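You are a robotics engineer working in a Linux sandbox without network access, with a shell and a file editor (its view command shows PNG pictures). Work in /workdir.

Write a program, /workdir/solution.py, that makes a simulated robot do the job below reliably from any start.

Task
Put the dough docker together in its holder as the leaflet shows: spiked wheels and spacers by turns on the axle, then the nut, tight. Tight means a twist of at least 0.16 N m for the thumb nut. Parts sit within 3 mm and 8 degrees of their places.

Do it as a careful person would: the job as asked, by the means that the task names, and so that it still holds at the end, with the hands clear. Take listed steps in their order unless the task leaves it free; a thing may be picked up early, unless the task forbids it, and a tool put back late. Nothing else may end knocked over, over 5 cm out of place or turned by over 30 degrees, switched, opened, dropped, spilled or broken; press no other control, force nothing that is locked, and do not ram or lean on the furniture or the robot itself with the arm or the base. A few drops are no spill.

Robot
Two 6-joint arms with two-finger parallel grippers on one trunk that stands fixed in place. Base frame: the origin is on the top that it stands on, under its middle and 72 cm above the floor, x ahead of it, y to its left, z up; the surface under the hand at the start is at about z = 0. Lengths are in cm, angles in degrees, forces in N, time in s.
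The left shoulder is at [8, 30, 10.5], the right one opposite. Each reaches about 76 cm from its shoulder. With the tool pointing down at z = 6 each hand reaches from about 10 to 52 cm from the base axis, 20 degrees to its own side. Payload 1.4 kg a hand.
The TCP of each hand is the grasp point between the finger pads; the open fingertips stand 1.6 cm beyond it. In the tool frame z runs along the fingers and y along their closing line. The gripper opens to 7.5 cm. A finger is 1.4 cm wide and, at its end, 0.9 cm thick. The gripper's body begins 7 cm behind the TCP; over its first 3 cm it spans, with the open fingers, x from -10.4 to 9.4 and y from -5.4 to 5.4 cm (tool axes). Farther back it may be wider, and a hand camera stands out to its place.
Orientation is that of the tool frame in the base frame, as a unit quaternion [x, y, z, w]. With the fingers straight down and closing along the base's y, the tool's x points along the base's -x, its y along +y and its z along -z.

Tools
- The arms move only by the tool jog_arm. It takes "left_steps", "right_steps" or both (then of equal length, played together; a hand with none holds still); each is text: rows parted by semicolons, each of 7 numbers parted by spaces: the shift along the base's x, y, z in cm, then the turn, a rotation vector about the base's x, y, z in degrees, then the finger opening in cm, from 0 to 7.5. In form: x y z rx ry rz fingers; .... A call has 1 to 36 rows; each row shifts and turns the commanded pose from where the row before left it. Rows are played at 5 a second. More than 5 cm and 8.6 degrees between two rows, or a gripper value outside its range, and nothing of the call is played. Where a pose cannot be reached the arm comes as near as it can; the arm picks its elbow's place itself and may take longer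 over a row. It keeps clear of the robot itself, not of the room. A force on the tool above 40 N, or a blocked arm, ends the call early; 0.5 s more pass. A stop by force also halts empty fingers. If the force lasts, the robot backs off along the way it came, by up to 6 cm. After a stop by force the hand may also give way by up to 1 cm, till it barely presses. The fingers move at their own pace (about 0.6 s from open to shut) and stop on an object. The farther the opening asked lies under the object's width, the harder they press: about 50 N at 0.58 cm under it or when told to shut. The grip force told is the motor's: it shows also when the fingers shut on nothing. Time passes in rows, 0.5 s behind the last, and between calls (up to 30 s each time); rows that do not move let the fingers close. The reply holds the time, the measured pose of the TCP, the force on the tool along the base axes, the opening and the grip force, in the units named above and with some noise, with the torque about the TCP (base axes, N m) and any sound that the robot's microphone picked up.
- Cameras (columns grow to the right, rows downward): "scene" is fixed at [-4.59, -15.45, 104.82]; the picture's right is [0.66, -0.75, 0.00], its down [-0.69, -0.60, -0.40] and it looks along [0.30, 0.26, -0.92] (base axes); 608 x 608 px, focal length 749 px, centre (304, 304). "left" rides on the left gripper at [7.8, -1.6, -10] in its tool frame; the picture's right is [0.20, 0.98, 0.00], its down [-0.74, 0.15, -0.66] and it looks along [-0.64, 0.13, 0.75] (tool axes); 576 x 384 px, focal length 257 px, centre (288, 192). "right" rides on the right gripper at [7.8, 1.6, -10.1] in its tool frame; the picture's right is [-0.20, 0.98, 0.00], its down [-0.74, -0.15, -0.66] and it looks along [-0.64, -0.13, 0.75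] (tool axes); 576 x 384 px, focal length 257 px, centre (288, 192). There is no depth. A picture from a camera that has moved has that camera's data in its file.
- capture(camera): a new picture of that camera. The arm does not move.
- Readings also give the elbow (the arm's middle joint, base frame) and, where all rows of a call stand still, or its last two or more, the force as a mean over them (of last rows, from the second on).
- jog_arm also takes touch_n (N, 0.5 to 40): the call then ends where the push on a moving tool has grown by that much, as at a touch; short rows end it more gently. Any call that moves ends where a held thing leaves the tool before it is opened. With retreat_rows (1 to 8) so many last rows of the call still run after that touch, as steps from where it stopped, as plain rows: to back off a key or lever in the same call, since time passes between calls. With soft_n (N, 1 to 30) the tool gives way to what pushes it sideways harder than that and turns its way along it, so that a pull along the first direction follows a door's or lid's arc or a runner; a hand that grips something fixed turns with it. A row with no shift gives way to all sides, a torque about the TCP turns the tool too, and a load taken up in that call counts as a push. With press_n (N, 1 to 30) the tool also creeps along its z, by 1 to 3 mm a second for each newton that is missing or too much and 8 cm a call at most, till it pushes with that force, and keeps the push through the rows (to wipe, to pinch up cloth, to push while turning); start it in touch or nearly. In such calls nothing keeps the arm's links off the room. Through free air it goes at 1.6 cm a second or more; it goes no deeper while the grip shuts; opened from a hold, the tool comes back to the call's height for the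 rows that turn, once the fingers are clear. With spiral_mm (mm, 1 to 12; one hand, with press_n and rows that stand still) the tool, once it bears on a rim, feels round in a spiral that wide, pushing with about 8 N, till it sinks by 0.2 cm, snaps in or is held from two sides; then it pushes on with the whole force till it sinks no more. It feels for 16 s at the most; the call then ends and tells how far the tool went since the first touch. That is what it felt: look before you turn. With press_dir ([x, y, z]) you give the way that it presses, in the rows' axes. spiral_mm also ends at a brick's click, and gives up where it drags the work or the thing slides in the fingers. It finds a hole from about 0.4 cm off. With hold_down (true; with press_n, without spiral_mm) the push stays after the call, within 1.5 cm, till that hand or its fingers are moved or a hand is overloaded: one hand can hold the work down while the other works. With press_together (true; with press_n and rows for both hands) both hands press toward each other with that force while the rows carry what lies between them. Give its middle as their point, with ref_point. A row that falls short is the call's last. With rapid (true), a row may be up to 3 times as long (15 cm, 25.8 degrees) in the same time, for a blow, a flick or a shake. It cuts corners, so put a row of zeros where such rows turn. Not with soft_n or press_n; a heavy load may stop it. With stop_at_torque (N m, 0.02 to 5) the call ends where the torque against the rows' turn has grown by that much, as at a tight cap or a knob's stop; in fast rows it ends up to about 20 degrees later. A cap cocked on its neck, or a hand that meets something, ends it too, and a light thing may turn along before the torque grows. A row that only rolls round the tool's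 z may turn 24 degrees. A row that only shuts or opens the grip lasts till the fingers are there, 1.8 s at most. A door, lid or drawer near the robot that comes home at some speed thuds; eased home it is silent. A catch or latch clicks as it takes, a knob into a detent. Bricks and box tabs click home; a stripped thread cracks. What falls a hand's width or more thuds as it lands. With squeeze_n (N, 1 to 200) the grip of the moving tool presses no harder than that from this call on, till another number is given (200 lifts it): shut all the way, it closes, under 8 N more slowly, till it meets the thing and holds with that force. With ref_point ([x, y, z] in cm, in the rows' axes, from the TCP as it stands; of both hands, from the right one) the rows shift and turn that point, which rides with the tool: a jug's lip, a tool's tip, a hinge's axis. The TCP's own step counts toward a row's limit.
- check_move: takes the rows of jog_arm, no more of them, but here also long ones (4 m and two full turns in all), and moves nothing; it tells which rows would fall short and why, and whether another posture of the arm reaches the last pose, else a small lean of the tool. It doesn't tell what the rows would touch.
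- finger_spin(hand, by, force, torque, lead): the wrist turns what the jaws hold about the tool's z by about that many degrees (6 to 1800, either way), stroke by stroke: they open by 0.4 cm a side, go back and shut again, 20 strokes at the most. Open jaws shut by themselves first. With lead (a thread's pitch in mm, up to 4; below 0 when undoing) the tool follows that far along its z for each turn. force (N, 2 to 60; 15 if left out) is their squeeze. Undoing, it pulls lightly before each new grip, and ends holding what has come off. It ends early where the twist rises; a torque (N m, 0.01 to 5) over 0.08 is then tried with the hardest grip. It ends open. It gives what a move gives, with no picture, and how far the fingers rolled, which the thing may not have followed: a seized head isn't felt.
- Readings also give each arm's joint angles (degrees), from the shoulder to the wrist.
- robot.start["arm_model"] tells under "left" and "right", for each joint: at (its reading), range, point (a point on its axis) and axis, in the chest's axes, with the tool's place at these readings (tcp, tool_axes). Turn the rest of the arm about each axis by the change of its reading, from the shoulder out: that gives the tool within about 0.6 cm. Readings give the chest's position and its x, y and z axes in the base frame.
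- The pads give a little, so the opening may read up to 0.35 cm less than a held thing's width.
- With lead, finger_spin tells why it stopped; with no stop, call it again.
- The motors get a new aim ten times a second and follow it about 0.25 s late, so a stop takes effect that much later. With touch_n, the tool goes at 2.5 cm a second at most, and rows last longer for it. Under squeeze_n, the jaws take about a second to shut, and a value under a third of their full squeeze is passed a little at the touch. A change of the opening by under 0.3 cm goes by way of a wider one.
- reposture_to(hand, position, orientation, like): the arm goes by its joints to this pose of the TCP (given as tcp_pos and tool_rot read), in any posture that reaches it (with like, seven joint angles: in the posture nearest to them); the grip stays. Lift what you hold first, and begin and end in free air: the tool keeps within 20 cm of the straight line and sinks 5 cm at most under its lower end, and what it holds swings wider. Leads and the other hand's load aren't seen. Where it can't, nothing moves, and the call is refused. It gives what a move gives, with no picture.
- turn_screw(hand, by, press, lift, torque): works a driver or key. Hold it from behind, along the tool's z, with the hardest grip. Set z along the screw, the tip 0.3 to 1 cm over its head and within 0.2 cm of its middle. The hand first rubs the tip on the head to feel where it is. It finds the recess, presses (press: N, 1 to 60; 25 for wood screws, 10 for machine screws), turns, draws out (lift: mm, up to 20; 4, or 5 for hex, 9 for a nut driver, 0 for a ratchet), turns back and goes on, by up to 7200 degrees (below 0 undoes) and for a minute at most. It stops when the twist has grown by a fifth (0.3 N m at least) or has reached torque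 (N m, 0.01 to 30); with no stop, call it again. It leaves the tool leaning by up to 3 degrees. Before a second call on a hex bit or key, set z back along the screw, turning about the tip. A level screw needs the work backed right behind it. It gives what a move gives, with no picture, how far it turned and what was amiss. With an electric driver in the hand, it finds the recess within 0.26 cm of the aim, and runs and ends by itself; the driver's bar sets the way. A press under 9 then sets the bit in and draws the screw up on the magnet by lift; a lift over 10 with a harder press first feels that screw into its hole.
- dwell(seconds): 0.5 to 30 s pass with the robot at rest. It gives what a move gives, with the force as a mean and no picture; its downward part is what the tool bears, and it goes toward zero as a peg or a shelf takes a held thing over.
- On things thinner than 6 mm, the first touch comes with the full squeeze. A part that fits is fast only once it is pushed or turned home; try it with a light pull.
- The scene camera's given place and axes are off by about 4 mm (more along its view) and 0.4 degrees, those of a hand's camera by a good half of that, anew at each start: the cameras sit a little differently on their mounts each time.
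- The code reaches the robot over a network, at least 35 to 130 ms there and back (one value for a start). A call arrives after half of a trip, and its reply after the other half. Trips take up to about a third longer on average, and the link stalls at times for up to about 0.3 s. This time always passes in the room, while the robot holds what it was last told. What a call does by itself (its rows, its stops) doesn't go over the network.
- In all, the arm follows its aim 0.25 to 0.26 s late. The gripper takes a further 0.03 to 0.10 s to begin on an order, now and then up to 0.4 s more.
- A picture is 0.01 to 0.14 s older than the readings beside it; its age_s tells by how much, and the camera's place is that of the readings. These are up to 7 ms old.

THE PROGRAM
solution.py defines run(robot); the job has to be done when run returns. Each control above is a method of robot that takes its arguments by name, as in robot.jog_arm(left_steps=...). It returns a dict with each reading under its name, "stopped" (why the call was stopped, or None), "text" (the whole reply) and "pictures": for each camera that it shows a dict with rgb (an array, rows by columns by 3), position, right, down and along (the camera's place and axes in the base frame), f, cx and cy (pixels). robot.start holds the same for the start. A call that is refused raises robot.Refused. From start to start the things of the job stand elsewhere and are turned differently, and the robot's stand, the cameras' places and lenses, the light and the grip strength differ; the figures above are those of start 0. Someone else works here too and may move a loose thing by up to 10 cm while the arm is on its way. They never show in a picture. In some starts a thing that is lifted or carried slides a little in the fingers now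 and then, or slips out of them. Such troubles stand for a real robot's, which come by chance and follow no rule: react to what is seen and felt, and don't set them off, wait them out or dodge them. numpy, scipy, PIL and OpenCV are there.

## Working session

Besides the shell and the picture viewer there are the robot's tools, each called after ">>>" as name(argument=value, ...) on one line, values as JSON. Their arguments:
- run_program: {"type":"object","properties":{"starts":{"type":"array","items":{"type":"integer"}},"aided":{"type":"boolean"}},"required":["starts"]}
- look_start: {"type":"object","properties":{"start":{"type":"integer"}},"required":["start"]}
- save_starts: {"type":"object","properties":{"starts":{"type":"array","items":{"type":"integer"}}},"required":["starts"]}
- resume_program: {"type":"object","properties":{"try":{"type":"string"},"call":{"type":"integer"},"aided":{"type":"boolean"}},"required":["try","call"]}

Start 0 reads:
time: 0.0
left_tcp_pos: [39.69, 29.44, 11.57]
left_tool_rot: [-0.001, 1.0, -0.006, -0.007]
left_wrist_force: [-1.1, -0.2, 0.4]
left_torque: [-0.03, -0.01, 0.0]
left_grip_width: 7.49
left_grasp_force: 0.1
left_joint angles: [0.5, 25.1, 0.0, 76.0, 79.6, 89.3, 0.6]
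left_elbow: [19.17, 29.83, 34.65]
right_tcp_pos: [39.79, -29.5, 12.09]
right_tool_rot: [0.001, 1.0, 0.005, -0.012]
right_wrist_force: [0.8, 0.1, -0.5]
right_torque: [-0.03, -0.04, -0.01]
right_grip_width: 7.48
right_grasp_force: 0.1
right_joint angles: [0.5, 26.1, 0.0, 73.6, 81.7, 89.4, 0.6]
right_elbow: [19.64, -30.03, 34.38]
chest position: [-0.0, -0.0, 10.5]
chest axes: [[1.0, 0.0, 0.0], [0.0, 1.0, 0.0], [0.0, 0.0, 1.0]]
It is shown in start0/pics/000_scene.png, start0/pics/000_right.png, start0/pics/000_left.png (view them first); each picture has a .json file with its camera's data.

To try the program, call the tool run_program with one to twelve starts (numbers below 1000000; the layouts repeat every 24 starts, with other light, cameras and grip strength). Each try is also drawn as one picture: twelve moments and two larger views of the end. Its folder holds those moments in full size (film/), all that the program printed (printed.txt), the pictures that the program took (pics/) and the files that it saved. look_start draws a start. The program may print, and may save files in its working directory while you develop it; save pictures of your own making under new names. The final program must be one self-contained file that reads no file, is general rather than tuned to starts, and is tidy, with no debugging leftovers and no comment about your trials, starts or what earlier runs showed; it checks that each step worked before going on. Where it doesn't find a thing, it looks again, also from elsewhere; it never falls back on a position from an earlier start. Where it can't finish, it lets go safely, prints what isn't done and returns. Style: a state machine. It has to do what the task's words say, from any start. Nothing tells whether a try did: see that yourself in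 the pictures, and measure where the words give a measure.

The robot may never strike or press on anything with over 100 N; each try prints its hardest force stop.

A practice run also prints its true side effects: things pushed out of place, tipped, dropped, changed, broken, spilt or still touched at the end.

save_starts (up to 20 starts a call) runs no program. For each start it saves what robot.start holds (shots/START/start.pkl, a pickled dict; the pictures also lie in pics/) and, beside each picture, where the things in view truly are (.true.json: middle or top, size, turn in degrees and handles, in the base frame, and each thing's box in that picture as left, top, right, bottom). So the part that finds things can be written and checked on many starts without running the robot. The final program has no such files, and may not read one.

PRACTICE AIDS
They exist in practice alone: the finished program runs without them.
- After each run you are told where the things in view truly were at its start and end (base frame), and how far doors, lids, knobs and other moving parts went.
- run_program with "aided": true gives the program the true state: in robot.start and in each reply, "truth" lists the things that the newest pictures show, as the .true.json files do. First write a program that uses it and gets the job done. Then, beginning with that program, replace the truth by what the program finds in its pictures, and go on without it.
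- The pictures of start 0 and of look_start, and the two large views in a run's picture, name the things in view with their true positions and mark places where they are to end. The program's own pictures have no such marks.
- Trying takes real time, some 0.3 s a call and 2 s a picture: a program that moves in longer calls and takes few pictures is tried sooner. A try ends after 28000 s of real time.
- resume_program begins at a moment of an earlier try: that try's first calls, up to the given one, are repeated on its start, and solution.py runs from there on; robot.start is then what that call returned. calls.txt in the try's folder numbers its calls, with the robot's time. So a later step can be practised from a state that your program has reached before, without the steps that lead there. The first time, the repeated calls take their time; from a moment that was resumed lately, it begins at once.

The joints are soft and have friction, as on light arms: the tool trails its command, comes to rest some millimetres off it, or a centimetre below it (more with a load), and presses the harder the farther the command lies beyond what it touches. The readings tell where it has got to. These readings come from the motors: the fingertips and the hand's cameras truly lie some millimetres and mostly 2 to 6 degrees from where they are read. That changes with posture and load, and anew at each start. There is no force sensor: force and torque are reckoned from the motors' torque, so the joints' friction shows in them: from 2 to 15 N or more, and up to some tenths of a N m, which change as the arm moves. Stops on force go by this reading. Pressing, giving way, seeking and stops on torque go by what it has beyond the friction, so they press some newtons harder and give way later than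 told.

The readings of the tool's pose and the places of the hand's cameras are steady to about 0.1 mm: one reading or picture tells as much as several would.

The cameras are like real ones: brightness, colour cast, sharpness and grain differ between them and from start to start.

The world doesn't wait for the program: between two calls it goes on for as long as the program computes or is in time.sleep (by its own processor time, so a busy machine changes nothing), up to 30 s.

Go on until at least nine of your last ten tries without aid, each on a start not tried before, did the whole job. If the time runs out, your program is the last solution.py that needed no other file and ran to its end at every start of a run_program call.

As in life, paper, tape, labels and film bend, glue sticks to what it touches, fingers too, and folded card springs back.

```bash
cd /workdir; ls -laR . | head -50; cat start0/pics/*.json; nproc; free -g; python3 -c "import numpy, scipy, cv2, PIL; print(numpy.__version__, scipy.__version__, cv2.__version__, PIL.__version__)"; python3 --version
```

```text
.:
total 16
drwxr-xr-x  4 agent agent 4096 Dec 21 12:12 .
drwxr-xr-x 22 root  root  4096 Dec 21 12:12 ..
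drwxr-xr-x  2 agent agent 4096 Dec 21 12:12 pics
drwxr-xr-x  3 agent agent 4096 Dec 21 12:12 start0

./pics:
total 8
drwxr-xr-x 2 agent agent 4096 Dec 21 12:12 .
drwxr-xr-x 4 agent agent 4096 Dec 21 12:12 ..

./start0:
total 12
drwxr-xr-x 3 agent agent 4096 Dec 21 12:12 .
drwxr-xr-x 4 agent agent 4096 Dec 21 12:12 ..
drwxr-xr-x 2 agent agent 4096 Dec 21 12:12 pics

./start0/pics:
total 1028
drwxr-xr-x 2 agent agent   4096 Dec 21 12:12 .
drwxr-xr-x 3 agent agent   4096 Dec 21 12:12 ..
-rw-r--r-- 1 agent agent    195 Jan  1  1970 000_left.json
-rw-r--r-- 1 agent agent 238604 Jan  1  1970 000_left.png
-rw-r--r-- 1 agent agent    197 Jan  1  1970 000_right.json
-rw-r--r-- 1 agent agent 264428 Jan  1  1970 000_right.png
-rw-r--r-- 1 agent agent    196 Jan  1  1970 000_scene.json
-rw-r--r-- 1 agent agent 523769 Jan  1  1970 000_scene.png
{"position": [32.04, 27.88, 21.67], "right": [-0.2041, 0.9789, -0.0095], "down": [0.748, 0.1622, 0.6435], "along": [0.6315, 0.1244, -0.7654], "f": 257.3, "cx": 288.0, "cy": 192.0, "age_s": 0.042}{"position": [32.31, -27.95, 22.38], "right": [0.2057, 0.9786, 0.0047], "down": [0.7549, -0.1616, 0.6356], "along": [0.6228, -0.1272, -0.7719], "f": 257.3, "cx": 288.0, "cy": 192.0, "age_s": 0.033}{"position": [-4.59, -15.45, 104.82], "right": [0.659, -0.7521, 0.0], "down": [-0.6898, -0.6044, -0.3985], "along": [0.2997, 0.2626, -0.9172], "f": 749.4, "cx": 304.0, "cy": 304.0, "age_s": 0.074}2
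               total        used        free      shared  buff/cache   available
Mem:               3           0           3           0           0           3
Swap:              0           0           0
2.3.5 1.16.1 4.12.0 12.3.0
Python 3.13.15
```

View /workdir/start0/pics/000_scene.png

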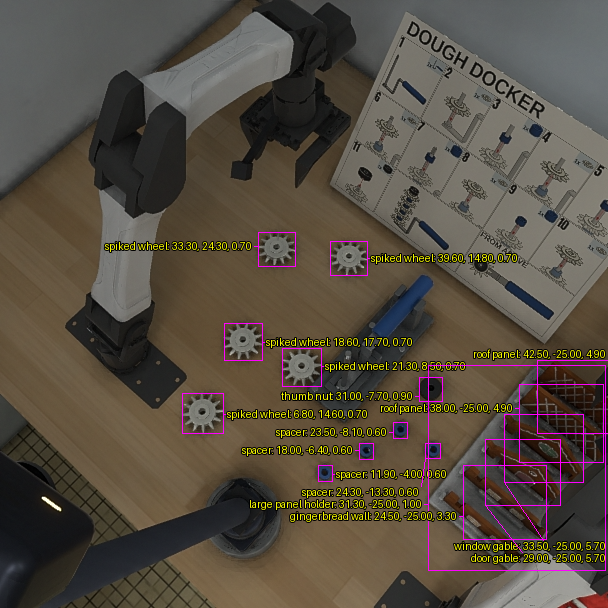

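View /workdir/start0/pics/000_right.png

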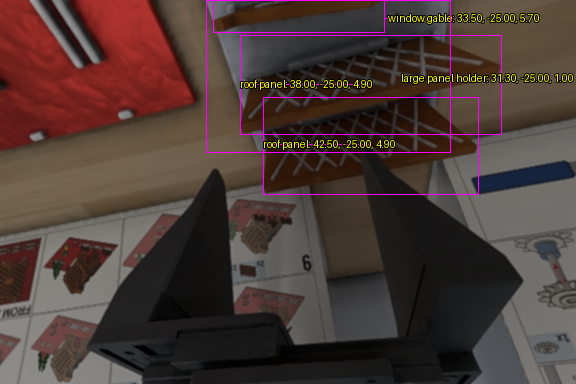

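View /workdir/start0/pics/000_left.png

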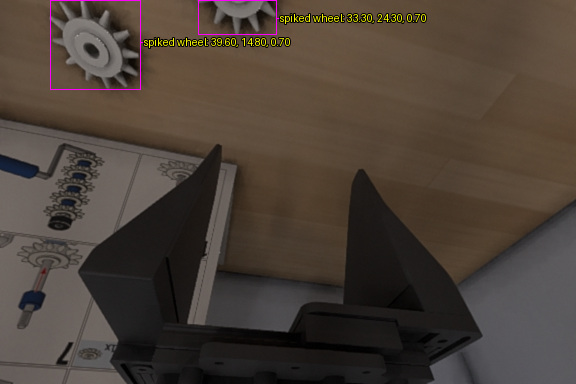

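>>> save_starts(starts=[0,1,2,3,4,5,6,7,8,9,10,11])

```text
shots/0: start.pkl, pics/000_scene.true.json, pics/000_right.true.json, pics/000_left.true.json
shots/1: start.pkl, pics/000_scene.true.json, pics/000_right.true.json, pics/000_left.true.json
shots/2: start.pkl, pics/000_scene.true.json, pics/000_right.true.json, pics/000_left.true.json
shots/3: start.pkl, pics/000_scene.true.json, pics/000_right.true.json, pics/000_left.true.json
shots/4: start.pkl, pics/000_scene.true.json, pics/000_right.true.json, pics/000_left.true.json
shots/5: start.pkl, pics/000_scene.true.json, pics/000_right.true.json, pics/000_left.true.json
shots/6: start.pkl, pics/000_scene.true.json, pics/000_right.true.json, pics/000_left.true.json
shots/7: start.pkl, pics/000_scene.true.json, pics/000_right.true.json, pics/000_left.true.json
shots/8: start.pkl, pics/000_scene.true.json, pics/000_right.true.json, pics/000_left.true.json
shots/9: start.pkl, pics/000_scene.true.json, pics/000_right.true.json, pics/000_left.true.json
shots/10: start.pkl, pics/000_scene.true.json, pics/000_right.true.json, pics/000_left.true.json
shots/11: start.pkl, pics/000_scene.true.json, pics/000_right.true.json, pics/000_left.true.json
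```

>>> save_starts(starts=[12,13,14,15,16,17,18,19,20,21,22,23])

```text
shots/12: start.pkl, pics/000_scene.true.json, pics/000_right.true.json, pics/000_left.true.json
shots/13: start.pkl, pics/000_scene.true.json, pics/000_right.true.json, pics/000_left.true.json
shots/14: start.pkl, pics/000_scene.true.json, pics/000_right.true.json, pics/000_left.true.json
shots/15: start.pkl, pics/000_scene.true.json, pics/000_right.true.json, pics/000_left.true.json
shots/16: start.pkl, pics/000_scene.true.json, pics/000_right.true.json, pics/000_left.true.json
shots/17: start.pkl, pics/000_scene.true.json, pics/000_right.true.json, pics/000_left.true.json
shots/18: start.pkl, pics/000_scene.true.json, pics/000_right.true.json, pics/000_left.true.json
shots/19: start.pkl, pics/000_scene.true.json, pics/000_right.true.json, pics/000_left.true.json
shots/20: start.pkl, pics/000_scene.true.json, pics/000_right.true.json, pics/000_left.true.json
shots/21: start.pkl, pics/000_scene.true.json, pics/000_right.true.json, pics/000_left.true.json
shots/22: start.pkl, pics/000_scene.true.json, pics/000_right.true.json, pics/000_left.true.json
shots/23: start.pkl, pics/000_scene.true.json, pics/000_right.true.json, pics/000_left.true.json
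```

```bash
cd /workdir; ls -R shots/0; cat shots/0/pics/000_scene.true.json; python3 -c "
import pickle
d=pickle.load(open('shots/0/start.pkl','rb'))
for k,v in d.items():
    if k=='pictures':
        for c,p in v.items(): print(c,{a:(b if a!='rgb' else b.shape) for a,b in p.items()})
    else: print(k,repr(v))
"
```

```text
shots/0:
pics
start.pkl

shots/0/pics:
000_left.json
000_left.png
000_left.true.json
000_right.json
000_right.png
000_right.true.json
000_scene.json
000_scene.png
000_scene.true.json
{"time_s": 0.0, "things": [{"name": "spiked wheel", "centre": [6.8, 14.6, 0.7], "size": [5.8, 5.8, 1.4], "yaw": 77.0, "tilt": 0, "foot_top_z": [0.0, 1.4], "box": [182, 393, 223, 433]}, {"name": "spacer", "centre": [18.0, -6.4, 0.6], "size": [1.9, 1.9, 1.2], "yaw": 61.0, "tilt": 0, "foot_top_z": [0.0, 1.2], "box": [359, 443, 373, 459]}, {"name": "spiked wheel", "centre": [18.6, 17.7, 0.7], "size": [5.8, 5.8, 1.4], "yaw": 120.0, "tilt": 0, "foot_top_z": [0.0, 1.4], "box": [224, 323, 262, 360]}, {"name": "spacer", "centre": [11.9, -4.0, 0.6], "size": [1.9, 1.9, 1.2], "yaw": -147.0, "tilt": 0, "foot_top_z": [0.0, 1.2], "box": [318, 465, 332, 481]}, {"name": "spiked wheel", "centre": [21.3, 8.5, 0.7], "size": [5.8, 5.8, 1.4], "yaw": -12.0, "tilt": 0, "foot_top_z": [0.0, 1.4], "box": [282, 348, 321, 386]}, {"name": "spacer", "centre": [23.5, -8.1, 0.6], "size": [1.9, 1.9, 1.2], "yaw": 54.0, "tilt": 0, "foot_top_z": [0.0, 1.2], "box": [393, 422, 407, 438]}, {"name": "spiked wheel", "centre": [33.3, 24.3, 0.7], "size": [5.8, 5.8, 1.4], "yaw": -145.0, "tilt": 0, "foot_top_z": [0.0, 1.4], "box": [258, 232, 295, 266]}, {"name": "spacer", "centre": [24.3, -13.3, 0.6], "size": [1.9, 1.9, 1.2], "yaw": -151.0, "tilt": 0, "foot_top_z": [0.0, 1.2], "box": [425, 443, 440, 458]}, {"name":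 "spiked wheel", "centre": [39.6, 14.8, 0.7], "size": [5.8, 5.8, 1.4], "yaw": 154.0, "tilt": 0, "foot_top_z": [0.0, 1.4], "box": [330, 241, 367, 275]}, {"name": "thumb nut", "centre": [31.0, -7.7, 0.9], "size": [3.2, 3.2, 1.7], "yaw": -56.0, "tilt": 0, "foot_top_z": [0.0, 1.7], "box": [419, 377, 442, 401]}, {"name": "roof panel", "centre": [38.0, -25.0, 4.9], "size": [13.2, 0.6, 8.1], "yaw": -90.0, "tilt": 0, "foot_top_z": [0.8, 8.9], "box": [519, 384, 603, 462]}, {"name": "roof panel", "centre": [42.5, -25.0, 4.9], "size": [13.2, 0.6, 8.1], "yaw": -90.0, "tilt": 0, "foot_top_z": [0.8, 8.9], "box": [537, 360, 608, 433]}, {"name": "window gable", "centre": [33.5, -25.0, 5.7], "size": [14.1, 0.6, 9.8], "yaw": -90.0, "tilt": 0, "foot_top_z": [0.8, 10.6], "box": [504, 414, 583, 482]}, {"name": "door gable", "centre": [29.0, -25.0, 5.7], "size": [14.1, 0.6, 9.8], "yaw": -90.0, "tilt": 0, "foot_top_z": [0.8, 10.6], "box": [485, 439, 560, 505]}, {"name": "large panel holder", "centre": [31.3, -25.0, 1.0], "size": [16.0, 26.0, 1.9], "yaw": -90.0, "tilt": 0, "foot_top_z": [0.0, 1.9], "box": [428, 365, 605, 570]}, {"name": "gingerbread wall", "centre": [24.5, -25.0, 3.3], "size": [13.0, 0.6, 5.0], "yaw": -90.0, "tilt": 0, "foot_top_z": [0.8, 5.8], "box": [463, 465, 546, 539]}]}stopped None
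text 'time: 0.0\nleft_tcp_pos: [39.69, 29.44, 11.57]\nleft_tool_rot: [-0.001, 1.0, -0.006, -0.007]\nleft_wrist_force: [-1.1, -0.2, 0.4]\nleft_torque: [-0.03, -0.01, 0.0]\nleft_grip_width: 7.49\nleft_grasp_force: 0.1\nleft_joint angles: [0.5, 25.1, 0.0, 76.0, 79.6, 89.3, 0.6]\nleft_elbow: [19.17, 29.83, 34.65]\nright_tcp_pos: [39.79, -29.5, 12.09]\nright_tool_rot: [0.001, 1.0, 0.005, -0.012]\nright_wrist_force: [0.8, 0.1, -0.5]\nright_torque: [-0.03, -0.04, -0.01]\nright_grip_width: 7.48\nright_grasp_force: 0.1\nright_joint angles: [0.5, 26.1, 0.0, 73.6, 81.7, 89.4, 0.6]\nright_elbow: [19.64, -30.03, 34.38]\nchest position: [-0.0, -0.0, 10.5]\nchest axes: [[1.0, 0.0, 0.0], [0.0, 1.0, 0.0], [0.0, 0.0, 1.0]]'
time 0.0
left_tcp_pos [39.69, 29.44, 11.57]
left_tool_rot [-0.001, 1.0, -0.006, -0.007]
left_wrist_force [-1.1, -0.2, 0.4]
left_torque [-0.03, -0.01, 0.0]
left_grip_width 7.49
left_grasp_force 0.1
left_joint angles [0.5, 25.1, 0.0, 76.0, 79.6, 89.3, 0.6]
left_elbow [19.17, 29.83, 34.65]
right_tcp_pos [39.79, -29.5, 12.09]
right_tool_rot [0.001, 1.0, 0.005, -0.012]
right_wrist_force [0.8, 0.1, -0.5]
right_torque [-0.03, -0.04, -0.01]
right_grip_width 7.48
right_grasp_force 0.1
right_joint angles [0.5, 26.1, 0.0, 73.6, 81.7, 89.4, 0.6]
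right_elbow [19.64, -30.03, 34.38]
chest position [-0.0, -0.0, 10.5]
chest axes [[1.0, 0.0, 0.0], [0.0, 1.0, 0.0], [0.0, 0.0, 1.0]]
scene {'position': array([ -4.59, -15.45, 104.82]), 'right': array([ 0.659 , -0.7521,  0.    ]), 'down': array([-0.6898, -0.6044, -0.3985]), 'along': array([ 0.2997,  0.2626, -0.9172]), 'f': 749.4, 'cx': 304.0, 'cy': 304.0, 'age_s': 0.074, 'rgb': (608, 608, 3)}
right {'position': array([ 32.31, -27.95,  22.38]), 'right': array([0.2057, 0.9786, 0.0047]), 'down': array([ 0.7549, -0.1616,  0.6356]), 'along': array([ 0.6228, -0.1272, -0.7719]), 'f': 257.3, 'cx': 288.0, 'cy': 192.0, 'age_s': 0.033, 'rgb': (384, 576, 3)}
left {'position': array([32.04, 27.88, 21.67]), 'right': array([-0.2041,  0.9789, -0.0095]), 'down': array([0.748 , 0.1622, 0.6435]), 'along': array([ 0.6315,  0.1244, -0.7654]), 'f': 257.3, 'cx': 288.0, 'cy': 192.0, 'age_s': 0.042, 'rgb': (384, 576, 3)}
arm_model {'left': {'at': [0.53, 25.13, 0.0, 76.05, 79.59, 89.3, 0.61], 'range': [[-148.0, 173.0], [-88.0, 118.0], [0.0, 0.0], [2.0, 175.0], [-88.0, 88.0], [2.0, 178.0], [-118.0, 118.0]], 'point': [[6.0, 30.0, -4.09], [8.0, 29.98, 0.0], [8.0, 29.98, 0.0], [19.21, 29.88, 23.9], [44.41, 29.64, 25.04], [48.26, 29.61, 17.59], [44.26, 29.61, 14.11]], 'axis': [[0.0, 0.0, -1.0], [0.0092, 1.0, 0.0], [0.0, 0.0, 0.0], [0.0092, 1.0, 0.0], [0.0092, 1.0, 0.0], [0.9999, -0.0092, -0.0133], [0.0134, 0.0122, 0.9998]], 'slides': [False, False, False, False, False, False, False], 'tcp': [39.69, 29.44, 1.08], 'tool_axes': [[-0.9999, -0.0014, 0.0134], [-0.0016, 0.9999, -0.0121], [-0.0134, -0.0122, -0.9998]]}, 'right': {'at': [0.47, 26.1, 0.0, 73.59, 81.68, 89.37, 0.6], 'range': [[-148.0, 173.0], [-88.0, 118.0], [0.0, 0.0], [2.0, 175.0], [-88.0, 88.0], [2.0, 178.0], [-118.0, 118.0]], 'point': [[6.0, -30.0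, -4.09], [8.0, -29.98, 0.0], [8.0, -29.98, 0.0], [19.61, -29.89, 23.71], [44.77, -29.68, 25.5], [48.55, -29.65, 18.01], [44.51, -29.65, 14.57]], 'axis': [[0.0, 0.0, 1.0], [-0.0082, 1.0, 0.0], [0.0, 0.0, 0.0], [-0.0082, 1.0, 0.0], [-0.0082, 1.0, 0.0], [-0.9997, -0.0082, 0.024], [-0.024, 0.0107, -0.9997]], 'slides': [False, False, False, False, False, False, False], 'tcp': [39.8, -29.5, 1.58], 'tool_axes': [[-0.9997, 0.0023, 0.0241], [0.0025, 0.9999, 0.0107], [-0.024, 0.0107, -0.9997]]}}
```

```bash
cd /workdir; mkdir -p v; python3 -c "
import pickle, numpy as np
from PIL import Image
for g in range(4):
    ims=[]
    for s in range(g*6,g*6+6):
        d=pickle.load(open(f'shots/{s}/start.pkl','rb'))
        ims.append(d['pictures']['scene']['rgb'])
    im=np.vstack([np.hstack(ims[:3]),np.hstack(ims[3:])])
    Image.fromarray(im).save(f'v/g{g}.png')
d=pickle.load(open('shots/0/start.pkl','rb'))
im=Image.fromarray(d['pictures']['scene']['rgb'])
im.crop((320,0,608,350)).resize((1152,1400),Image.LANCZOS).save('v/leaf.png')
im.crop((260,230,470,500)).resize((1050,1350),Image.LANCZOS).save('v/hold.png')
"
```

```text
(no output)
```

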